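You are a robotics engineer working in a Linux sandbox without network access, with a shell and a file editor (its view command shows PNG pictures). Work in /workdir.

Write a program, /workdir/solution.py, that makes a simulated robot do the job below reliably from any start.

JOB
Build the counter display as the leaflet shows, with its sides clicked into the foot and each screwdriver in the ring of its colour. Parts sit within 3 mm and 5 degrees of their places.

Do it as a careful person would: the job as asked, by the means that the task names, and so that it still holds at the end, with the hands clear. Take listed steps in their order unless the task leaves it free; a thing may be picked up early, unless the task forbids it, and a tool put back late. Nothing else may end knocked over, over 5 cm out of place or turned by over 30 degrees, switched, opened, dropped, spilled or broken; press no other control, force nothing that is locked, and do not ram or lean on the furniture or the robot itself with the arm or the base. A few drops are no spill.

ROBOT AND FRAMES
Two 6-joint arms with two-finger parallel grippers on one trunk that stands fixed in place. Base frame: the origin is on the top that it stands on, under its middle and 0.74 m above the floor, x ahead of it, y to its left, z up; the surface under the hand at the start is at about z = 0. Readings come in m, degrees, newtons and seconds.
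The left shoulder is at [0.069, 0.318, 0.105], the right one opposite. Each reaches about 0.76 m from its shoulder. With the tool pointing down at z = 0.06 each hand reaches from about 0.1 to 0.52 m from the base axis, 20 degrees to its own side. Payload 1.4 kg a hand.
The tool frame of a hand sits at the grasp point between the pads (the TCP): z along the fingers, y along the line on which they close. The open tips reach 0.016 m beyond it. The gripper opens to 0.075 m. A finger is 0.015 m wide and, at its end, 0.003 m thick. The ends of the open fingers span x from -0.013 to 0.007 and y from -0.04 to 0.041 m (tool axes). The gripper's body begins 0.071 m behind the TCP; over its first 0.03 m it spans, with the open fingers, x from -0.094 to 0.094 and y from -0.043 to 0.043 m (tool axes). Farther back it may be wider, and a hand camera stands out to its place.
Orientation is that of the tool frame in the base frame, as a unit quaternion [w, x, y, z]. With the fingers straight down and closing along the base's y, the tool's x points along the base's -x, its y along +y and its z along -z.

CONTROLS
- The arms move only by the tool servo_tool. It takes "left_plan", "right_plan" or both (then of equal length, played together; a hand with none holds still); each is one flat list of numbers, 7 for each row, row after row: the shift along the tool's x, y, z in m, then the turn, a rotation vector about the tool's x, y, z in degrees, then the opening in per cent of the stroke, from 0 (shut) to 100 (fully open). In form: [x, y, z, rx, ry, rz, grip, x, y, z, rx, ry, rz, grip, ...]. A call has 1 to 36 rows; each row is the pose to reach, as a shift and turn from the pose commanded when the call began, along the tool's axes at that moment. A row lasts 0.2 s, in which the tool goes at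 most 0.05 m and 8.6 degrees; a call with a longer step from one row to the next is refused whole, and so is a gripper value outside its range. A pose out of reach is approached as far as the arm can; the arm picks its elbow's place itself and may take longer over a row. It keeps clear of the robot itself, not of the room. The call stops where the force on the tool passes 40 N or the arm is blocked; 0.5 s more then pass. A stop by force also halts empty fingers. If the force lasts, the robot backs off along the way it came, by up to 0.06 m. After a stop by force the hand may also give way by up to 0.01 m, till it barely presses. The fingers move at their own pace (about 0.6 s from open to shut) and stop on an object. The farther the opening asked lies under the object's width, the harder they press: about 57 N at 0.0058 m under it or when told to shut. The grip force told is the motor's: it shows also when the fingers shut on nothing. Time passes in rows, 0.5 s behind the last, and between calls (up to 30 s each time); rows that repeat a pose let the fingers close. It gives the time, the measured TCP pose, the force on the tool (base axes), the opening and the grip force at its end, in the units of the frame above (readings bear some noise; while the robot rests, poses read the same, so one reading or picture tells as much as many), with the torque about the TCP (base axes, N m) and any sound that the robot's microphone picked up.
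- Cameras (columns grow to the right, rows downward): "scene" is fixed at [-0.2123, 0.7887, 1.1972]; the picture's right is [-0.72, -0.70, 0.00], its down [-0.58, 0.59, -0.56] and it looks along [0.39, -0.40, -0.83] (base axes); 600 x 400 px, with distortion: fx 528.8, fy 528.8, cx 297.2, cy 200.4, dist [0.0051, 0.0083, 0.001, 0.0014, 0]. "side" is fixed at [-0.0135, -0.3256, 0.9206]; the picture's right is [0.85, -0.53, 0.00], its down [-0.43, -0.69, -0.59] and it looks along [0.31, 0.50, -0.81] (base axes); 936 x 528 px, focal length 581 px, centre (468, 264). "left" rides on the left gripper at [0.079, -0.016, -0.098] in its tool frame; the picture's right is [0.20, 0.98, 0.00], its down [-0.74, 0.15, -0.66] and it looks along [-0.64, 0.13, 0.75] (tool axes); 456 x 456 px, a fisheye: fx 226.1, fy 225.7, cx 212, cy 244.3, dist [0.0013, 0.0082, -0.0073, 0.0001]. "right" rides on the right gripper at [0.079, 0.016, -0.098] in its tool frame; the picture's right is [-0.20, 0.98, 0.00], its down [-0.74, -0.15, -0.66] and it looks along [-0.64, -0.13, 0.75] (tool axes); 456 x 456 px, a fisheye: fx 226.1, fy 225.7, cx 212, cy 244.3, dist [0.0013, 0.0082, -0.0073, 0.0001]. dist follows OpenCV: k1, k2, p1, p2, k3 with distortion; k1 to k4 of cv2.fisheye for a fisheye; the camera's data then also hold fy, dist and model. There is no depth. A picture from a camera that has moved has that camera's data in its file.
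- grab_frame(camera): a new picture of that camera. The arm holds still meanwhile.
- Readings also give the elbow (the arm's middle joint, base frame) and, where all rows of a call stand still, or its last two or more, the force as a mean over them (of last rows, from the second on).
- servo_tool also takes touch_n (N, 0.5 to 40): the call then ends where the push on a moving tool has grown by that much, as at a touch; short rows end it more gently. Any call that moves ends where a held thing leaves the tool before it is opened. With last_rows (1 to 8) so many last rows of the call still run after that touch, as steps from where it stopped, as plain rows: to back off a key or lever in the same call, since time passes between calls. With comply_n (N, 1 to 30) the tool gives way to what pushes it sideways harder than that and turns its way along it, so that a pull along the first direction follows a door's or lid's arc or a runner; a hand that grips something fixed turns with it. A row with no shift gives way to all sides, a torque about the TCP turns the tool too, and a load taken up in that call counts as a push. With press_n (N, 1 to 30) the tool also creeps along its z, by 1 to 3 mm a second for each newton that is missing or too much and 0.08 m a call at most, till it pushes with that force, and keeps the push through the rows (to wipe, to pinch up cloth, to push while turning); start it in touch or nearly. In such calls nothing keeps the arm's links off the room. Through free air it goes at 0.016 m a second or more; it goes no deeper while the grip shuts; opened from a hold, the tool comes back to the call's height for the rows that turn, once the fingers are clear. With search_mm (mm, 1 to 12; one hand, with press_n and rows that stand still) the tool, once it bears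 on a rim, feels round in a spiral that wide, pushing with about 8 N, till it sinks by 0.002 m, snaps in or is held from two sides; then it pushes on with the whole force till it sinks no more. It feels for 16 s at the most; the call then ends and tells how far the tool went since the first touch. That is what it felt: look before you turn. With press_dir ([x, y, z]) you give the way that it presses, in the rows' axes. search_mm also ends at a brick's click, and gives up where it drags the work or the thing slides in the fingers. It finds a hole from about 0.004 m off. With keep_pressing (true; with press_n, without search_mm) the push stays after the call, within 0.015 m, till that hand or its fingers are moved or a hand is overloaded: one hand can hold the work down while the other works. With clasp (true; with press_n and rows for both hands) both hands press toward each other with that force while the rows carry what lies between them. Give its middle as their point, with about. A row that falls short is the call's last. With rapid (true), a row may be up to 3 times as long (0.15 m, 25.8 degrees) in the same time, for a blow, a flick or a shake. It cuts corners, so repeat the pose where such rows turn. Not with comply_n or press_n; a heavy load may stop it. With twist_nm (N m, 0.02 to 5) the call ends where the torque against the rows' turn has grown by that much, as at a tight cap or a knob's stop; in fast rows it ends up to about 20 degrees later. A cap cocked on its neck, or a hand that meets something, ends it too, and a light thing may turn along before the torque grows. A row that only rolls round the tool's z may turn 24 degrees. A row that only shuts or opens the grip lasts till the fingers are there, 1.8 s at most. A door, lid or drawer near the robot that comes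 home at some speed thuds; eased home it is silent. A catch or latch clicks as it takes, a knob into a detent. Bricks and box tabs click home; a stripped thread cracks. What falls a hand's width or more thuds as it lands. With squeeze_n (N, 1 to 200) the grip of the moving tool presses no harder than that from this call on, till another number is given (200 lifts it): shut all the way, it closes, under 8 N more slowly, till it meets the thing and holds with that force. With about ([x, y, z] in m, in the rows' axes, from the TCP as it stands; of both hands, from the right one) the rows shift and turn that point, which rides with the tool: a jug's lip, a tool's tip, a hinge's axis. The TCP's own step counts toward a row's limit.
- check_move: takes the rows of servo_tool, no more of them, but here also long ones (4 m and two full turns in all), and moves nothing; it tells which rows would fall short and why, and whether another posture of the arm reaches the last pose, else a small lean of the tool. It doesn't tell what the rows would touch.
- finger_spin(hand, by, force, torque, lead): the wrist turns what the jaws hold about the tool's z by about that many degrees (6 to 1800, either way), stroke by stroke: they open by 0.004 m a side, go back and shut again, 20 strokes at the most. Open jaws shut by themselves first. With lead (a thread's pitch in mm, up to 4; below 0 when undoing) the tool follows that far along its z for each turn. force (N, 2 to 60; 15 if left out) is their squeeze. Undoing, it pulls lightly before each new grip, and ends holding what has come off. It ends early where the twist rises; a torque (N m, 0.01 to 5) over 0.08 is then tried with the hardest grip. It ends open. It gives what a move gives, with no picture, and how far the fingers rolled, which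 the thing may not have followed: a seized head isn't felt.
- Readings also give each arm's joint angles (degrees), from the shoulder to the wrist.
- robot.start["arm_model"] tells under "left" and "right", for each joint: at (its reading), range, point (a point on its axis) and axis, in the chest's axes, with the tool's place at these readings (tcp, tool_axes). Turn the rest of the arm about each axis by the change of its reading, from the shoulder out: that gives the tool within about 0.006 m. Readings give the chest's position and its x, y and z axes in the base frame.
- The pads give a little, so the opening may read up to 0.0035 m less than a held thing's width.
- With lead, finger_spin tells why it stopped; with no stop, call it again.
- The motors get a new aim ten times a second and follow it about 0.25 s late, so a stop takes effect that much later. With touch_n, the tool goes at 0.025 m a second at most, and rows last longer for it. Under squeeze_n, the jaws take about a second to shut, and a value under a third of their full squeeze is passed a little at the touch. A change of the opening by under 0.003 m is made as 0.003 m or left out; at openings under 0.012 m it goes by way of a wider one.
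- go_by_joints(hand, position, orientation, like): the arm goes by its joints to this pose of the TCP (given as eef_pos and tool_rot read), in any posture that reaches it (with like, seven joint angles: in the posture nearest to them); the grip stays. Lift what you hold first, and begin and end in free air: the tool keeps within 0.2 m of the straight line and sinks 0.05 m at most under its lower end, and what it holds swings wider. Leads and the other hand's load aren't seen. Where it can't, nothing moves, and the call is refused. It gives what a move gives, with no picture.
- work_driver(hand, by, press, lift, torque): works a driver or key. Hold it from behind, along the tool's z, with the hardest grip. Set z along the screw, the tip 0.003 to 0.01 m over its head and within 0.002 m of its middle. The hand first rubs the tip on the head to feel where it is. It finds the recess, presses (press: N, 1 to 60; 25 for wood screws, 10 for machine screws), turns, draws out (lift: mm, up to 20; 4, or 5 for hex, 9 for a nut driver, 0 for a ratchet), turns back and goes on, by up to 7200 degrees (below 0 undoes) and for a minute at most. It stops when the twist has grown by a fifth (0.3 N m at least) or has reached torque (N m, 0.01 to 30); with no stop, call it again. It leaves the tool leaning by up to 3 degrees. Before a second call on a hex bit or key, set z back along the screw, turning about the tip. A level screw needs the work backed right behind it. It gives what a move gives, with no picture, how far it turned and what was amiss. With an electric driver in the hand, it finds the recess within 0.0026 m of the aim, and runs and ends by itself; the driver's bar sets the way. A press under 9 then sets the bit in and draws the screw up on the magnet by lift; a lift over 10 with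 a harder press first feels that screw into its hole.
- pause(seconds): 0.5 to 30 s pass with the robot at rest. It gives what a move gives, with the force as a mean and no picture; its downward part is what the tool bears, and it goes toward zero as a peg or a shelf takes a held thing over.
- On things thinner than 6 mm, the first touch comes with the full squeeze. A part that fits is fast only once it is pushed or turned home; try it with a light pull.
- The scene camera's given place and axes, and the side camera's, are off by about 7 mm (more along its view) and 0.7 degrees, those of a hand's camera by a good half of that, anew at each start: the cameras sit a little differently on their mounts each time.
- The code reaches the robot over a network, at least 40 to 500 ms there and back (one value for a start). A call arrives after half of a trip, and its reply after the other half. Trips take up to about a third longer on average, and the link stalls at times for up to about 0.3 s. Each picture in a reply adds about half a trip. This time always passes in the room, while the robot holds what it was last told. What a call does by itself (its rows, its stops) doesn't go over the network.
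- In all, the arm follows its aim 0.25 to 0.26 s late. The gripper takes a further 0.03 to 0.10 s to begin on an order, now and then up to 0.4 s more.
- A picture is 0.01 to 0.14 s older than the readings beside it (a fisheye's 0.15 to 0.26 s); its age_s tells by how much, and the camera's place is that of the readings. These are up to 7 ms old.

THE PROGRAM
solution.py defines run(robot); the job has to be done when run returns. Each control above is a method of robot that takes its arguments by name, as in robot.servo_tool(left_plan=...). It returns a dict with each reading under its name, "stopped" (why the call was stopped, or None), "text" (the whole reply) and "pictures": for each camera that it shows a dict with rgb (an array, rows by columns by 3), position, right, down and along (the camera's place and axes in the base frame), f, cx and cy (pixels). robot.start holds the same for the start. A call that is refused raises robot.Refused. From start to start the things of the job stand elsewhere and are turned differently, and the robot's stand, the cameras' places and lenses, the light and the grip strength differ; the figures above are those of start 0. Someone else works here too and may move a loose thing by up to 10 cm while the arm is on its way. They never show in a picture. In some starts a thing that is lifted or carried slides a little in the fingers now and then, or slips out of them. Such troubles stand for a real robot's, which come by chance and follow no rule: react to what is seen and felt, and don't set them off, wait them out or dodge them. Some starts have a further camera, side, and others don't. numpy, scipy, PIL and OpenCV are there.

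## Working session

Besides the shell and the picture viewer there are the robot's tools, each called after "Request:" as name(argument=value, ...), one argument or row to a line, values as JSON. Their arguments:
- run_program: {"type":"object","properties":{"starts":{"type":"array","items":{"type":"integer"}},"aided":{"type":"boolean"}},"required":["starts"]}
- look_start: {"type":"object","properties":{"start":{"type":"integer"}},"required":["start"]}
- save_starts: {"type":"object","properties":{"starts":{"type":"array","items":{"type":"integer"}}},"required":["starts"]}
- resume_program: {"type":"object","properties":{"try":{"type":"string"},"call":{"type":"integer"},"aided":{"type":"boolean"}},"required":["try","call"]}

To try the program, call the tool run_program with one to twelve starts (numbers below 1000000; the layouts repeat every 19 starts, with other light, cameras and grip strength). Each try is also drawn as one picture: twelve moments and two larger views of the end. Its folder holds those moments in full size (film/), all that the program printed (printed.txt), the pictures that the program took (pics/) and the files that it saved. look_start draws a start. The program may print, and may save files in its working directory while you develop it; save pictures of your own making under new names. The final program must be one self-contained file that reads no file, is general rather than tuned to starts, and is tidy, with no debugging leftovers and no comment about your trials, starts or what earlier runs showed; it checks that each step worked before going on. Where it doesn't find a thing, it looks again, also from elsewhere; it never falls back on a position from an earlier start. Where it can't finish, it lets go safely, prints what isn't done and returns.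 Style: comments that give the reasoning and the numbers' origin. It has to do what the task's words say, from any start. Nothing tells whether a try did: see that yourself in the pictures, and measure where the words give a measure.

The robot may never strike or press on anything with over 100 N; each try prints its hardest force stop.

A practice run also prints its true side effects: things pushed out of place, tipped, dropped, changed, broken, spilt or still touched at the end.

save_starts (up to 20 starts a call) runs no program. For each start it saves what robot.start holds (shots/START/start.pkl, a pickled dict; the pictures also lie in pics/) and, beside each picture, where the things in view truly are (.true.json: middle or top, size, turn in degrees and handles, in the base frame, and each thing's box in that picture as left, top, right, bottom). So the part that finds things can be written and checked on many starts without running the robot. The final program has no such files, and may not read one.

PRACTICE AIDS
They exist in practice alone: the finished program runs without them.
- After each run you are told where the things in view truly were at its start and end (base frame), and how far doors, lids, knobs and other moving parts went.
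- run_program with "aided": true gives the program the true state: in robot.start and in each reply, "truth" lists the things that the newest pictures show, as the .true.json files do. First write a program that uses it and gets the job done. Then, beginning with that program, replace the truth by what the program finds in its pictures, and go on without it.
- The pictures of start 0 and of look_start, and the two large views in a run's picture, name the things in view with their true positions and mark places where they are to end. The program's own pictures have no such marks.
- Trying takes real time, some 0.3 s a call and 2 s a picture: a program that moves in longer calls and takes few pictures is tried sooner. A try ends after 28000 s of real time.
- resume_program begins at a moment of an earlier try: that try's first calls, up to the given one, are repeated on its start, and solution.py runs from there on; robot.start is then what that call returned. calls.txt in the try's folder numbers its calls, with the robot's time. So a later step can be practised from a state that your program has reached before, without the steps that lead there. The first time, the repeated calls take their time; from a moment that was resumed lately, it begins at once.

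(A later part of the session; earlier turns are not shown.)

Request:
run_program(
  starts=[198,190,163,164,165,166,167,168,169,170,173,174],
)

```text
start 198: the program ran to its end; ended at 1197 s after 549 calls; force stops 0; side effects: none; picture: runs/070_start198/film.png
truly, at the start (base frame, m): display foot middle [0.324, 0.364, 0.013], turned -83.0 degrees; display sign middle [0.317, 0.031, 0.06], turned 9.0 degrees; green stubby screwdriver middle [0.227, 0.57, 0.013], turned -10.0 degrees; orange stubby screwdriver middle [0.234, 0.697, 0.013], turned 5.0 degrees; two-hole rail middle [0.092, 0.485, 0.007], turned -66.0 degrees; red screwdriver middle [0.387, 0.621, 0.013], turned 98.0 degrees; blue screwdriver middle [0.373, 0.704, 0.013], turned 93.0 degrees; yellow screwdriver middle [0.386, 0.554, 0.013], turned 95.0 degrees; three-hole rail middle [0.46, 0.356, 0.007], turned -84.0 degrees; stepped display side middle [0.256, 0.163, 0.101], turned -81.0 degrees; stepped display side middle [0.266, 0.094, 0.101], turned -81.0 degrees; clear model cover middle [0.425, -0.17, 0.012], turned -90.0 degrees; wide bronze bush middle [0.27, -0.25, 0.005], turned -90.0 degrees; ratchet model base middle [0.325, -0.42, 0.037], turned -90.0 degrees; display leaflet middle [0.611, 0.328, 0.133], turned -92.0 degrees; toothed ratchet wheel middle [0.275, -0.16, 0.025], turned -90.0 degrees
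truly, at the end (base frame, m): display foot middle [0.324, 0.364, 0.013], turned -83.0 degrees; display sign middle [0.374, 0.371, 0.216], turned 97.0 degrees; green stubby screwdriver middle [0.283, 0.396, 0.098], turned -103.0 degrees; orange stubby screwdriver middle [0.291, 0.321, 0.098], turned -123.0 degrees; two-hole rail middle [0.286, 0.359, 0.081], turned -83.0 degrees; red screwdriver middle [0.326, 0.436, 0.136], turned -112.0 degrees; blue screwdriver middle [0.337, 0.364, 0.136], turned -122.0 degrees; yellow screwdriver middle [0.344, 0.294, 0.136], turned -127.0 degrees; three-hole rail middle [0.336, 0.365, 0.129], turned -83.0 degrees; stepped display side middle [0.31, 0.473, 0.102], turned -83.0 degrees; stepped display side middle [0.338, 0.255, 0.102], turned -83.0 degrees; ratchet model base middle [0.325, -0.42, 0.037], turned -90.0 degrees; green model pawl middle [0.317, -0.623, 0.011], turned -82.0 degrees; wide bronze bush middle [0.27, -0.25, 0.005], turned -90.0 degrees; red model pawl middle [0.323, -0.733, 0.011], turned -98.0 degrees; toothed ratchet wheel middle [0.275, -0.16, 0.025], turned -90.0 degrees
truly, parts that move: brown mailer right inner wall turns from 90 (shut) to 0 (open) degrees: -0 at the start, -0 to -0 on the way, -0 at the end
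[92] install: the sign jams
[204] The display is built.

start 190: the program ran to its end; ended at 1327 s after 603 calls; force stops 0; side effects: none; picture: runs/070_start190/film.png
truly, at the start (base frame, m): display foot middle [0.331, 0.159, 0.013], turned -79.0 degrees; display sign middle [0.37, -0.194, 0.06], turned 11.0 degrees; green stubby screwdriver middle [0.22, 0.363, 0.013], turned -1.0 degrees; orange stubby screwdriver middle [0.157, 0.452, 0.013], turned 7.0 degrees; two-hole rail middle [0.151, 0.21, 0.007], turned 96.0 degrees; red screwdriver middle [0.366, 0.425, 0.013], turned 92.0 degrees; blue screwdriver middle [0.466, 0.491, 0.013], turned 89.0 degrees; yellow screwdriver middle [0.4, 0.356, 0.013], turned 95.0 degrees; three-hole rail middle [0.489, 0.133, 0.007], turned -88.0 degrees; stepped display side middle [0.304, -0.064, 0.101], turned -79.0 degrees; stepped display side middle [0.318, -0.133, 0.101], turned -79.0 degrees; yellow bit holder carton middle [0.245, 0.71, 0.008], turned 5.0 degrees; clear model cover middle [0.425, -0.37, 0.012], turned -90.0 degrees; yellow selector cam middle [0.265, -0.273, 0.029], turned -20.0 degrees; toothed ratchet wheel middle [0.275, -0.36, 0.025], turned -90.0 degrees; slotted panel rest middle [0.357, -0.125, 0.013], turned -79.0 degrees
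truly, at the end (base frame, m): display foot middle [0.331, 0.159, 0.013], turned -79.0 degrees; display sign middle [0.381, 0.169, 0.216], turned 101.0 degrees; green stubby screwdriver middle [0.286, 0.189, 0.098], turned -81.0 degrees; orange stubby screwdriver middle [0.301, 0.115, 0.098], turned -111.0 degrees; two-hole rail middle [0.294, 0.152, 0.081], turned -79.0 degrees; red screwdriver middle [0.328, 0.231, 0.136], turned -58.0 degrees; blue screwdriver middle [0.342, 0.161, 0.136], turned -143.0 degrees; yellow screwdriver middle [0.357, 0.091, 0.136], turned -128.0 degrees; three-hole rail middle [0.343, 0.161, 0.129], turned -79.0 degrees; stepped display side middle [0.31, 0.267, 0.102], turned -78.0 degrees; stepped display side middle [0.353, 0.051, 0.102], turned -79.0 degrees; wide bronze bush middle [0.27, -0.45, 0.005], turned -90.0 degrees; toothed ratchet wheel middle [0.275, -0.36, 0.025], turned -90.0 degrees; ratchet model base middle [0.325, -0.62, 0.037], turned -90.0 degrees; yellow selector cam middle [0.265, -0.273, 0.029], turned -20.0 degrees; yellow bit holder carton middle [0.245, 0.71, 0.008], turned 5.0 degrees
truly, parts that move: brown mailer right inner wall turns from 90 (shut) to 0 (open) degrees: -0 at the start, -0 to -0 on the way, -0 at the end
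[125] install: the left arm was stopped: stopped in row 10 (left hand): the held thing left the tool; the commanded pose is now the measured one
[212] The display is built.

start 163: the program ran to its end; ended at 1405 s after 583 calls; force stops 0; side effects: none; picture: runs/070_start163/film.png
truly, at the start (base frame, m): display foot middle [0.319, -0.048, 0.013], turned -72.0 degrees; display sign middle [0.361, -0.385, 0.06], turned -2.0 degrees; green stubby screwdriver middle [0.156, 0.169, 0.013], turned -15.0 degrees; orange stubby screwdriver middle [0.251, 0.27, 0.013], turned -29.0 degrees; two-hole rail middle [0.153, -0.036, 0.007], turned 102.0 degrees; red screwdriver middle [0.404, 0.225, 0.013], turned 94.0 degrees; blue screwdriver middle [0.459, 0.312, 0.013], turned 81.0 degrees; yellow screwdriver middle [0.37, 0.164, 0.013], turned 90.0 degrees; three-hole rail middle [0.47, -0.008, 0.007], turned -89.0 degrees; stepped display side middle [0.325, -0.243, 0.101], turned -92.0 degrees; stepped display side middle [0.323, -0.314, 0.101], turned -92.0 degrees; slotted panel rest middle [0.363, -0.316, 0.013], turned -92.0 degrees; yellow selector cam middle [0.265, -0.473, 0.029], turned -20.0 degrees; green grease tin middle [0.395, 0.52, 0.008], turned -90.0 degrees; yellow bit holder carton middle [0.245, 0.51, 0.008], turned 5.0 degrees; clear model cover middle [0.425, -0.57, 0.012], turned -90.0 degrees
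truly, at the end (base frame, m): display foot middle [0.319, -0.048, 0.013], turned -72.0 degrees; display sign middle [0.367, -0.032, 0.216], turned 108.0 degrees; green stubby screwdriver middle [0.27, -0.024, 0.098], turned -163.0 degrees; orange stubby screwdriver middle [0.293, -0.095, 0.098], turned -106.0 degrees; two-hole rail middle [0.282, -0.059, 0.081], turned -72.0 degrees; red screwdriver middle [0.307, 0.025, 0.136], turned -83.0 degrees; blue screwdriver middle [0.329, -0.043, 0.136], turned -143.0 degrees; yellow screwdriver middle [0.35, -0.112, 0.136], turned -133.0 degrees; three-hole rail middle [0.33, -0.044, 0.129], turned -72.0 degrees; stepped display side middle [0.285, 0.057, 0.102], turned -73.0 degrees; stepped display side middle [0.352, -0.153, 0.102], turned -72.0 degrees; yellow selector cam middle [0.265, -0.473, 0.029], turned -20.0 degrees; yellow bit holder carton middle [0.245, 0.51, 0.008], turned 5.0 degrees; toothed ratchet wheel middle [0.275, -0.56, 0.025], turned -90.0 degrees; brown mailer right inner wall middle [0.25, 0.629, 0.002], turned to -0.0 degrees (shut 90.0, open 0.0); brown mailer right wall top middle [0.25, 0.66, 0.002], turned to -0.0 degrees (shut 90.0, open 0.0)
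truly, parts that move: brown mailer right inner wall turns from 90 (shut) to 0 (open) degrees: -0 at the start, -0 to -0 on the way, -0 at the end; brown mailer right wall top turns from 90 (shut) to 0 (open) degrees: -0 at the start, -0 to -0 on the way, -0 at the end; brown mailer right front ear turns from 90 (shut) to 0 (open) degrees: -0 at the start, -0 to -0 on the way, -0 at the end; brown mailer right outer wall turns from 90 (shut) to 0 (open) degrees: -0 at the start, -0 to -0 on the way, -0 at the end
[72] install: the left arm was stopped: stopped in row 5 (left hand): the held thing left the tool; the commanded pose is now the measured one
[119] install: the right arm was stopped: stopped in row 7 (right hand): the held thing left the tool; the commanded pose is now the measured one
[202] The display is built.

start 164: the program ran to its end; ended at 1151 s after 497 calls; force stops 0; side effects: none; picture: runs/070_start164/film.png
truly, at the start (base frame, m): display foot middle [0.336, 0.272, 0.013], turned -82.0 degrees; display sign middle [0.243, -0.081, 0.06], turned 0.0 degrees; green stubby screwdriver middle [0.13, 0.425, 0.013], turned -23.0 degrees; orange stubby screwdriver middle [0.193, 0.544, 0.013], turned 19.0 degrees; two-hole rail middle [0.202, 0.238, 0.007], turned -89.0 degrees; red screwdriver middle [0.376, 0.531, 0.013], turned 89.0 degrees; blue screwdriver middle [0.393, 0.589, 0.013], turned 85.0 degrees; yellow screwdriver middle [0.405, 0.468, 0.013], turned 95.0 degrees; three-hole rail middle [0.471, 0.24, 0.007], turned -89.0 degrees; stepped display side middle [0.203, 0.059, 0.101], turned -90.0 degrees; stepped display side middle [0.203, -0.011, 0.101], turned -90.0 degrees; clear model cover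 middle [0.425, -0.27, 0.012], turned -90.0 degrees; toothed ratchet wheel middle [0.275, -0.26, 0.025], turned -90.0 degrees; wide bronze bush middle [0.27, -0.35, 0.005], turned -90.0 degrees; yellow selector cam middle [0.265, -0.173, 0.029], turned -20.0 degrees; display leaflet middle [0.616, 0.215, 0.133], turned -89.0 degrees
truly, at the end (base frame, m): display foot middle [0.336, 0.272, 0.013], turned -82.0 degrees; display sign middle [0.386, 0.278, 0.216], turned -82.0 degrees; green stubby screwdriver middle [0.292, 0.305, 0.098], turned -121.0 degrees; orange stubby screwdriver middle [0.302, 0.23, 0.098], turned -76.0 degrees; two-hole rail middle [0.298, 0.267, 0.081], turned -82.0 degrees; red screwdriver middle [0.339, 0.344, 0.136], turned -118.0 degrees; blue screwdriver middle [0.347, 0.274, 0.136], turned -129.0 degrees; yellow screwdriver middle [0.356, 0.202, 0.136], turned -91.0 degrees; three-hole rail middle [0.348, 0.274, 0.129], turned -83.0 degrees; stepped display side middle [0.321, 0.381, 0.102], turned -82.0 degrees; stepped display side middle [0.35, 0.163, 0.102], turned -82.0 degrees; ratchet model base middle [0.325, -0.52, 0.037], turned -90.0 degrees; wide bronze bush middle [0.27, -0.35, 0.005], turned -90.0 degrees; toothed ratchet wheel middle [0.275, -0.26, 0.025], turned -90.0 degrees; green model pawl middle [0.317, -0.723, 0.011], turned -82.0 degrees; clear model cover middle [0.425, -0.27, 0.012], turned -90.0 degrees
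truly, parts that move: brown mailer right inner wall turns from 90 (shut) to 0 (open) degrees: -0 at the start, -0 to -0 on the way, -0 at the end
[185] The display is built.

start 165: the program ran to its end; ended at 1155 s after 510 calls; force stops 0; side effects: none; picture: runs/070_start165/film.png
truly, at the start (base frame, m): display foot middle [0.326, 0.246, 0.013], turned -90.0 degrees; display sign middle [0.303, -0.102, 0.06], turned 3.0 degrees; green stubby screwdriver middle [0.181, 0.433, 0.013], turned 3.0 degrees; orange stubby screwdriver middle [0.167, 0.562, 0.013], turned -15.0 degrees; two-hole rail middle [0.176, 0.23, 0.007], turned -78.0 degrees; red screwdriver middle [0.366, 0.51, 0.013], turned 90.0 degrees; blue screwdriver middle [0.461, 0.584, 0.013], turned 104.0 degrees; yellow screwdriver middle [0.372, 0.438, 0.013], turned 94.0 degrees; three-hole rail middle [0.452, 0.267, 0.007], turned 91.0 degrees; stepped display side middle [0.254, 0.035, 0.101], turned -87.0 degrees; stepped display side middle [0.258, -0.035, 0.101], turned -87.0 degrees; clear model cover middle [0.425, -0.27, 0.012], turned -90.0 degrees; toothed ratchet wheel middle [0.275, -0.26, 0.025], turned -90.0 degrees; wide bronze bush middle [0.27, -0.35, 0.005], turned -90.0 degrees; yellow selector cam middle [0.265, -0.173, 0.029], turned -20.0 degrees; yellow bit holder carton middle [0.245, 0.81, 0.008], turned 5.0 degrees
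truly, at the end (base frame, m): display foot middle [0.326, 0.247, 0.013], turned -90.0 degrees; display sign middle [0.377, 0.246, 0.216], turned -90.0 degrees; green stubby screwdriver middle [0.288, 0.285, 0.098], turned -130.0 degrees; orange stubby screwdriver middle [0.288, 0.209, 0.098], turned -81.0 degrees; two-hole rail middle [0.288, 0.246, 0.081], turned -90.0 degrees; red screwdriver middle [0.337, 0.319, 0.136], turned -131.0 degrees; blue screwdriver middle [0.337, 0.248, 0.136], turned -130.0 degrees; yellow screwdriver middle [0.339, 0.176, 0.136], turned -83.0 degrees; three-hole rail middle [0.338, 0.247, 0.129], turned -90.0 degrees; stepped display side middle [0.326, 0.357, 0.102], turned -90.0 degrees; stepped display side middle [0.327, 0.137, 0.102], turned -90.0 degrees; ratchet model base middle [0.325, -0.52, 0.037], turned -90.0 degrees; wide bronze bush middle [0.27, -0.35, 0.005], turned -90.0 degrees; toothed ratchet wheel middle [0.275, -0.26, 0.025], turned -90.0 degrees; green model pawl middle [0.317, -0.723, 0.011], turned -82.0 degrees; clear model cover middle [0.425, -0.27, 0.012], turned -90.0 degrees
[187] The display is built.

start 166: the program ran to its end; ended at 1326 s after 591 calls; force stops 0; side effects: none; picture: runs/070_start166/film.png
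truly, at the start (base frame, m): display foot middle [0.351, 0.12, 0.013], turned -92.0 degrees; display sign middle [0.309, -0.253, 0.06], turned 3.0 degrees; green stubby screwdriver middle [0.208, 0.296, 0.013], turned -17.0 degrees; orange stubby screwdriver middle [0.132, 0.444, 0.013], turned 3.0 degrees; two-hole rail middle [0.208, 0.092, 0.007], turned -76.0 degrees; red screwdriver middle [0.382, 0.372, 0.013], turned 93.0 degrees; blue screwdriver middle [0.375, 0.449, 0.013], turned 100.0 degrees; yellow screwdriver middle [0.382, 0.321, 0.013], turned 91.0 degrees; three-hole rail middle [0.465, 0.115, 0.007], turned -90.0 degrees; stepped display side middle [0.261, -0.116, 0.101], turned -87.0 degrees; stepped display side middle [0.265, -0.186, 0.101], turned -87.0 degrees; yellow selector cam middle [0.265, -0.323, 0.029], turned -20.0 degrees; clear model cover middle [0.425, -0.42, 0.012], turned -90.0 degrees; slotted panel rest middle [0.305, -0.183, 0.013], turned -87.0 degrees; toothed ratchet wheel middle [0.275, -0.41, 0.025], turned -90.0 degrees; display leaflet middle [0.603, 0.138, 0.133], turned -89.0 degrees
truly, at the end (base frame, m): display foot middle [0.351, 0.12, 0.013], turned -92.0 degrees; display sign middle [0.401, 0.118, 0.216], turned 88.0 degrees; green stubby screwdriver middle [0.313, 0.158, 0.098], turned -101.0 degrees; orange stubby screwdriver middle [0.311, 0.084, 0.098], turned -105.0 degrees; two-hole rail middle [0.312, 0.121, 0.081], turned -92.0 degrees; red screwdriver middle [0.364, 0.192, 0.136], turned -160.0 degrees; blue screwdriver middle [0.362, 0.121, 0.136], turned -63.0 degrees; yellow screwdriver middle [0.361, 0.047, 0.136], turned -154.0 degrees; three-hole rail middle [0.362, 0.12, 0.129],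 turned -92.0 degrees; stepped display side middle [0.354, 0.23, 0.102], turned -91.0 degrees; stepped display side middle [0.348, 0.01, 0.102], turned -92.0 degrees; wide bronze bush middle [0.27, -0.5, 0.005], turned -90.0 degrees; toothed ratchet wheel middle [0.275, -0.41, 0.025], turned -90.0 degrees; yellow selector cam middle [0.265, -0.323, 0.029], turned -20.0 degrees; clear model cover middle [0.425, -0.42, 0.012], turned -90.0 degrees; yellow bit holder carton middle [0.245, 0.66, 0.008], turned 5.0 degrees
truly, parts that move: brown mailer right inner wall turns from 90 (shut) to 0 (open) degrees: -0 at the start, -0 to -0 on the way, -0 at the end; brown mailer right wall top turns from 90 (shut) to 0 (open) degrees: -0 at the start, -0 to -0 on the way, -0 at the end
[222] The display is built.

start 167: the program ran to its end; ended at 1309 s after 570 calls; force stops 0; side effects: none; picture: runs/070_start167/film.png
truly, at the start (base frame, m): display foot middle [0.331, 0.259, 0.013], turned -95.0 degrees; display sign middle [0.325, -0.119, 0.06], turned -1.0 degrees; green stubby screwdriver middle [0.153, 0.468, 0.013], turned -18.0 degrees; orange stubby screwdriver middle [0.23, 0.577, 0.013], turned -8.0 degrees; two-hole rail middle [0.196, 0.218, 0.007], turned -81.0 degrees; red screwdriver middle [0.384, 0.523, 0.013], turned 94.0 degrees; blue screwdriver middle [0.415, 0.61, 0.013], turned 85.0 degrees; yellow screwdriver middle [0.385, 0.454, 0.013], turned 88.0 degrees; three-hole rail middle [0.458, 0.198, 0.007], turned -89.0 degrees; stepped display side middle [0.287, 0.021, 0.101], turned -91.0 degrees; stepped display side middle [0.286, -0.049, 0.101], turned -91.0 degrees; clear model cover middle [0.425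, -0.27, 0.012], turned -90.0 degrees; toothed ratchet wheel middle [0.275, -0.26, 0.025], turned -90.0 degrees; wide bronze bush middle [0.27, -0.35, 0.005], turned -90.0 degrees; yellow selector cam middle [0.265, -0.173, 0.029], turned -20.0 degrees; yellow bit holder carton middle [0.245, 0.81, 0.008], turned 5.0 degrees
truly, at the end (base frame, m): display foot middle [0.331, 0.259, 0.013], turned -95.0 degrees; display sign middle [0.381, 0.253, 0.216], turned -95.0 degrees; green stubby screwdriver middle [0.298, 0.3, 0.098], turned -125.0 degrees; orange stubby screwdriver middle [0.291, 0.224, 0.098], turned -76.0 degrees; two-hole rail middle [0.294, 0.262, 0.081], turned -95.0 degrees; red screwdriver middle [0.351, 0.328, 0.136], turned -134.0 degrees; blue screwdriver middle [0.343, 0.257, 0.136], turned -146.0 degrees; yellow screwdriver middle [0.337, 0.185, 0.136], turned -64.0 degrees; three-hole rail middle [0.344, 0.257, 0.129], turned -96.0 degrees; stepped display side middle [0.342, 0.368, 0.102], turned -96.0 degrees; stepped display side middle [0.321, 0.149, 0.102], turned -95.0 degrees; ratchet model base middle [0.325, -0.52, 0.037], turned -90.0 degrees; wide bronze bush middle [0.27, -0.35, 0.005], turned -90.0 degrees; toothed ratchet wheel middle [0.275, -0.26, 0.025], turned -90.0 degrees; green model pawl middle [0.317, -0.723, 0.011], turned -82.0 degrees; clear model cover middle [0.425, -0.27, 0.012], turned -90.0 degrees
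truly, parts that move: brown mailer right inner wall turns from 90 (shut) to 0 (open) degrees: -0 at the start, -0 to -0 on the way, -0 at the end; brown mailer right wall top turns from 90 (shut) to 0 (open) degrees: -0 at the start, -0 to -0 on the way, -0 at the end
[54] install: the left arm was stopped: stopped in row 11 (left hand): the held thing left the tool; the commanded pose is now the measured one
[60] install: the three-hole rail is not where it was
[65] install: the three-hole rail is not where it was
[201] The display is built.

start 168: the program ran to its end; ended at 1305 s after 580 calls; force stops 0; side effects: none; picture: runs/070_start168/film.png
truly, at the start (base frame, m): display foot middle [0.35, 0.343, 0.013], turned -94.0 degrees; display sign middle [0.367, 0.009, 0.06], turned 12.0 degrees; green stubby screwdriver middle [0.194, 0.553, 0.013], turned -10.0 degrees; orange stubby screwdriver middle [0.148, 0.678, 0.013], turned -13.0 degrees; two-hole rail middle [0.202, 0.347, 0.007], turned -75.0 degrees; red screwdriver middle [0.381, 0.617, 0.013], turned 88.0 degrees; blue screwdriver middle [0.383, 0.672, 0.013], turned 92.0 degrees; yellow screwdriver middle [0.369, 0.539, 0.013], turned 95.0 degrees; three-hole rail middle [0.478, 0.36, 0.007], turned -94.0 degrees; stepped display side middle [0.298, 0.137, 0.101], turned -78.0 degrees; stepped display side middle [0.313, 0.069, 0.101], turned -78.0 degrees; clear model cover middle [0.425, -0.17, 0.012], turned -90.0 degrees; wide bronze bush middle [0.27, -0.25, 0.005], turned -90.0 degrees; ratchet model base middle [0.325, -0.42, 0.037], turned -90.0 degrees; toothed ratchet wheel middle [0.275, -0.16, 0.025], turned -90.0 degrees; display leaflet middle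 [0.624, 0.365, 0.133], turned -90.0 degrees
truly, at the end (base frame, m): display foot middle [0.35, 0.343, 0.013], turned -94.0 degrees; display sign middle [0.4, 0.339, 0.216], turned -94.0 degrees; green stubby screwdriver middle [0.316, 0.384, 0.098], turned -95.0 degrees; orange stubby screwdriver middle [0.309, 0.307, 0.098], turned -56.0 degrees; two-hole rail middle [0.313, 0.345, 0.081], turned -94.0 degrees; red screwdriver middle [0.366, 0.413, 0.136], turned -122.0 degrees; blue screwdriver middle [0.361, 0.342, 0.136], turned -145.0 degrees; yellow screwdriver middle [0.356, 0.27, 0.136], turned -44.0 degrees; three-hole rail middle [0.362, 0.342, 0.129], turned -94.0 degrees; stepped display side middle [0.357, 0.453, 0.102], turned -93.0 degrees; stepped display side middle [0.343, 0.233, 0.102], turned -93.0 degrees; ratchet model base middle [0.325, -0.42, 0.037], turned -90.0 degrees; green model pawl middle [0.317, -0.623, 0.011], turned -82.0 degrees; wide bronze bush middle [0.27, -0.25, 0.005], turned -90.0 degrees; red model pawl middle [0.323, -0.733, 0.011], turned -98.0 degrees; toothed ratchet wheel middle [0.275, -0.16, 0.025], turned -90.0 degrees
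truly, parts that move: brown mailer right inner wall turns from 90 (shut) to 0 (open) degrees: -0 at the start, -0 to -0 on the way, -0 at the end
[116] install: the sign jams
[214] The display is built.

start 169: the program ran to its end; ended at 1353 s after 570 calls; force stops 0; side effects: none; picture: runs/070_start169/film.png
truly, at the start (base frame, m): display foot middle [0.346, 0.087, 0.013], turned -88.0 degrees; display sign middle [0.333, -0.256, 0.06], turned -2.0 degrees; green stubby screwdriver middle [0.226, 0.275, 0.013], turned -5.0 degrees; orange stubby screwdriver middle [0.147, 0.386, 0.013], turned 39.0 degrees; two-hole rail middle [0.154, 0.098, 0.007], turned 98.0 degrees; red screwdriver middle [0.369, 0.331, 0.013], turned 92.0 degrees; blue screwdriver middle [0.39, 0.412, 0.013], turned 97.0 degrees; yellow screwdriver middle [0.365, 0.254, 0.013], turned 89.0 degrees; three-hole rail middle [0.462, 0.08, 0.007], turned -87.0 degrees; stepped display side middle [0.298, -0.114, 0.101], turned -92.0 degrees; stepped display side middle [0.296, -0.184, 0.101], turned -92.0 degrees; clear model cover middle [0.425, -0.47, 0.012], turned -90.0 degrees; yellow selector cam middle [0.265, -0.373, 0.029], turned -20.0 degrees; toothed ratchet wheel middle [0.275, -0.46, 0.025], turned -90.0 degrees; wide bronze bush middle [0.27, -0.55, 0.005], turned -90.0 degrees; display leaflet middle [0.61, 0.158, 0.133], turned -91.0 degrees
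truly, at the end (base frame, m): display foot middle [0.346, 0.087, 0.013], turned -88.0 degrees; display sign middle [0.396, 0.088, 0.216], turned 92.0 degrees; green stubby screwdriver middle [0.305, 0.124, 0.098], turned -110.0 degrees; orange stubby screwdriver middle [0.309, 0.047, 0.098], turned -169.0 degrees; two-hole rail middle [0.307, 0.086, 0.081], turned -88.0 degrees; red screwdriver middle [0.356, 0.16, 0.136], turned -151.0 degrees; blue screwdriver middle [0.357, 0.088, 0.136], turned -68.0 degrees; yellow screwdriver middle [0.36, 0.016, 0.136], turned -110.0 degrees; three-hole rail middle [0.358, 0.087, 0.129], turned -88.0 degrees; stepped display side middle [0.342, 0.197, 0.102], turned -88.0 degrees; stepped display side middle [0.349, -0.023, 0.102], turned -88.0 degrees; toothed ratchet wheel middle [0.275, -0.46, 0.025], turned -90.0 degrees; yellow selector cam middle [0.265, -0.373, 0.029], turned -20.0 degrees; wide bronze bush middle [0.27, -0.55, 0.005], turned -90.0 degrees; yellow bit holder carton middle [0.245, 0.61, 0.008], turned 5.0 degrees; clear model cover middle [0.425, -0.47, 0.012], turned -90.0 degrees
truly, parts that move: brown mailer right inner wall turns from 90 (shut) to 0 (open) degrees: -0 at the start, -0 to -0 on the way, -0 at the end; brown mailer right wall top turns from 90 (shut) to 0 (open) degrees: -0 at the start, -0 to -0 on the way, -0 at the end
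[199] The display is built.

start 170: the program ran to its end; ended at 1633 s after 694 calls; force stops 0; side effects: none; picture: runs/070_start170/film.png
truly, at the start (base frame, m): display foot middle [0.345, -0.036, 0.013], turned 91.0 degrees; display sign middle [0.356, -0.389, 0.06], turned -1.0 degrees; green stubby screwdriver middle [0.137, 0.144, 0.013], turned -17.0 degrees; orange stubby screwdriver middle [0.154, 0.285, 0.013], turned 22.0 degrees; two-hole rail middle [0.144, -0.062, 0.007], turned 72.0 degrees; red screwdriver middle [0.374, 0.214, 0.013], turned 97.0 degrees; blue screwdriver middle [0.411, 0.297, 0.013], turned 106.0 degrees; yellow screwdriver middle [0.366, 0.147, 0.013], turned 93.0 degrees; three-hole rail middle [0.476, -0.019, 0.007], turned -84.0 degrees; stepped display side middle [0.318, -0.248, 0.101], turned -91.0 degrees; stepped display side middle [0.317, -0.318, 0.101], turned -91.0 degrees; slotted panel rest middle [0.357, -0.319, 0.013], turned -91.0 degrees; yellow selector cam middle [0.265, -0.473, 0.029], turned -20.0 degrees; green grease tin middle [0.395, 0.52, 0.008], turned -90.0 degrees; yellow bit holder carton middle [0.245, 0.51, 0.008], turned 5.0 degrees; clear model cover middle [0.425, -0.57, 0.012], turned -90.0 degrees
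truly, at the end (base frame, m): display foot middle [0.326, -0.045, 0.013], turned -94.0 degrees; display sign middle [0.377, -0.049, 0.216], turned 86.0 degrees; green stubby screwdriver middle [0.291, -0.004, 0.098], turned -124.0 degrees; orange stubby screwdriver middle [0.285, -0.081, 0.098], turned -126.0 degrees; two-hole rail middle [0.288, -0.042, 0.081], turned -94.0 degrees; red screwdriver middle [0.343, 0.026, 0.136], turned -75.0 degrees; blue screwdriver middle [0.337, -0.047, 0.136], turned -82.0 degrees; yellow screwdriver middle [0.332, -0.118, 0.136], turned -95.0 degrees; three-hole rail middle [0.338, -0.046, 0.129], turned -94.0 degrees; stepped display side middle [0.335, 0.065, 0.102], turned -95.0 degrees; stepped display side middle [0.318, -0.154, 0.102], turned -95.0 degrees; yellow selector cam middle [0.265, -0.473, 0.029], turned -20.0 degrees; yellow bit holder carton middle [0.245, 0.51, 0.008], turned 5.0 degrees; toothed ratchet wheel middle [0.275, -0.56, 0.025], turned -90.0 degrees; brown mailer right inner wall middle [0.25, 0.629, 0.002], turned to -0.0 degrees (shut 90.0, open 0.0); brown mailer right front ear middle [0.171, 0.703, 0.002], turned to -0.0 degrees (shut 90.0, open 0.0)
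truly, parts that move: brown mailer right inner wall turns from 90 (shut) to 0 (open) degrees: -0 at the start, -0 to -0 on the way, -0 at the end; brown mailer right wall top turns from 90 (shut) to 0 (open) degrees: -0 at the start, -0 to -0 on the way, -0 at the end; brown mailer right front ear turns from 90 (shut) to 0 (open) degrees: -0 at the start, -0 to -0 on the way, -0 at the end; brown mailer right outer wall turns from 90 (shut) to 0 (open) degrees: -0 at the start, -0 to -0 on the way, -0 at the end; brown mailer right lid wing turns from 90 (shut) to 0 (open) degrees: 0 at the start, 0 to 0 on the way, 0 at the end; brown mailer right back ear turns from 90 (shut) to 0 (open) degrees: 0 at the start, 0 to 0 on the way, 0 at the end
[88] install: the left arm was stopped: a pose is out of its reach
[222] The display is built.

start 173: the program ran to its end; ended at 1690 s after 681 calls; force stops 0; side effects: none; picture: runs/070_start173/film.png
truly, at the start (base frame, m): display foot middle [0.279, 0.293, 0.013], turned 5.0 degrees; display sign middle [0.341, 0.0, 0.06], turned 4.0 degrees; green stubby screwdriver middle [0.232, 0.556, 0.013], turned -17.0 degrees; orange stubby screwdriver middle [0.23, 0.689, 0.013], turned -7.0 degrees; two-hole rail middle [0.133, 0.521, 0.007], turned 80.0 degrees; red screwdriver middle [0.395, 0.625, 0.013], turned 86.0 degrees; blue screwdriver middle [0.368, 0.684, 0.013], turned 91.0 degrees; yellow screwdriver middle [0.38, 0.56, 0.013], turned 91.0 degrees; three-hole rail middle [0.463, 0.376, 0.007], turned -92.0 degrees; stepped display side middle [0.292, 0.138, 0.101], turned -86.0 degrees; stepped display side middle [0.296, 0.068, 0.101], turned -86.0 degrees; clear model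 cover middle [0.425, -0.17, 0.012], turned -90.0 degrees; wide bronze bush middle [0.27, -0.25, 0.005], turned -90.0 degrees; ratchet model base middle [0.325, -0.42, 0.037], turned -90.0 degrees; toothed ratchet wheel middle [0.275, -0.16, 0.025], turned -90.0 degrees; display leaflet middle [0.609, 0.362, 0.133], turned -89.0 degrees
truly, at the end (base frame, m): display foot middle [0.281, 0.33, 0.013], turned -90.0 degrees; display sign middle [0.331, 0.33, 0.216], turned -90.0 degrees; green stubby screwdriver middle [0.242, 0.366, 0.098], turned -86.0 degrees; orange stubby screwdriver middle [0.242, 0.29, 0.098], turned -28.0 degrees; two-hole rail middle [0.242, 0.329, 0.081], turned -90.0 degrees; red screwdriver middle [0.293, 0.4, 0.136], turned -107.0 degrees; blue screwdriver middle [0.291, 0.328, 0.136], turned -121.0 degrees; yellow screwdriver middle [0.292, 0.258, 0.136], turned -74.0 degrees; three-hole rail middle [0.292, 0.329, 0.129], turned -90.0 degrees; stepped display side middle [0.28, 0.44, 0.102], turned -90.0 degrees; stepped display side middle [0.281, 0.22, 0.102], turned -90.0 degrees; ratchet model base middle [0.325, -0.42, 0.037], turned -90.0 degrees; green model pawl middle [0.317, -0.623, 0.011], turned -82.0 degrees; wide bronze bush middle [0.27, -0.25, 0.005], turned -90.0 degrees; red model pawl middle [0.323, -0.733, 0.011], turned -98.0 degrees; toothed ratchet wheel middle [0.275, -0.16, 0.025], turned -90.0 degrees
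truly, parts that move: brown mailer right inner wall turns from 90 (shut) to 0 (open) degrees: -0 at the start, -0 to -0 on the way, -0 at the end; brown mailer right wall top turns from 90 (shut) to 0 (open) degrees: -0 at the start, -0 to -0 on the way, -0 at the end
[74] install: the left arm was stopped: stopped in row 5 (left hand): the held thing left the tool; the commanded pose is now the measured one
[234] The display is built.

start 174: the program ran to its end; ended at 1117 s after 504 calls; force stops 0; side effects: none; picture: runs/070_start174/film.png
truly, at the start (base frame, m): display foot middle [0.351, 0.159, 0.013], turned -95.0 degrees; display sign middle [0.288, -0.156, 0.06], turned 1.0 degrees; green stubby screwdriver middle [0.223, 0.362, 0.013], turned -3.0 degrees; orange stubby screwdriver middle [0.197, 0.488, 0.013], turned 36.0 degrees; two-hole rail middle [0.162, 0.228, 0.007], turned 88.0 degrees; red screwdriver middle [0.365, 0.433, 0.013], turned 90.0 degrees; blue screwdriver middle [0.44, 0.514, 0.013], turned 87.0 degrees; yellow screwdriver middle [0.388, 0.38, 0.013], turned 87.0 degrees; three-hole rail middle [0.465, 0.165, 0.007], turned -90.0 degrees; stepped display side middle [0.247, -0.016, 0.101], turned -89.0 degrees; stepped display side middle [0.248, -0.086, 0.101], turned -89.0 degrees; clear model cover middle [0.425, -0.37, 0.012], turned -90.0 degrees; yellow selector cam middle [0.265, -0.273, 0.029], turned -20.0 degrees; toothed ratchet wheel middle [0.275, -0.36, 0.025], turned -90.0 degrees; yellow bit holder carton middle [0.245, 0.71, 0.008], turned 5.0 degrees; wide bronze bush middle [0.27, -0.45, 0.005], turned -90.0 degrees
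truly, at the end (base frame, m): display foot middle [0.35, 0.159, 0.013], turned -95.0 degrees; display sign middle [0.401, 0.155, 0.216], turned 85.0 degrees; green stubby screwdriver middle [0.316, 0.199, 0.098], turned -85.0 degrees; orange stubby screwdriver middle [0.309, 0.125, 0.098], turned -106.0 degrees; two-hole rail middle [0.312, 0.162, 0.081], turned -95.0 degrees; red screwdriver middle [0.367, 0.231, 0.136], turned -154.0 degrees; blue screwdriver middle [0.361, 0.159, 0.136], turned -65.0 degrees; yellow screwdriver middle [0.355, 0.087, 0.136], turned -42.0 degrees; three-hole rail middle [0.362, 0.158, 0.129], turned -95.0 degrees; stepped display side middle [0.36, 0.269, 0.102], turned -95.0 degrees; stepped display side middle [0.341, 0.049, 0.102], turned -94.0 degrees; wide bronze bush middle [0.27, -0.45, 0.005], turned -90.0 degrees; toothed ratchet wheel middle [0.275, -0.36, 0.025], turned -90.0 degrees; ratchet model base middle [0.325, -0.62, 0.037], turned -90.0 degrees; yellow bit holder carton middle [0.245, 0.71, 0.008], turned 5.0 degrees; yellow selector cam middle [0.265, -0.273, 0.029], turned -20.0 degrees
truly, parts that move: brown mailer right inner wall turns from 90 (shut) to 0 (open) degrees: -0 at the start, -0 to -0 on the way, -0 at the end
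[191] The display is built.
```

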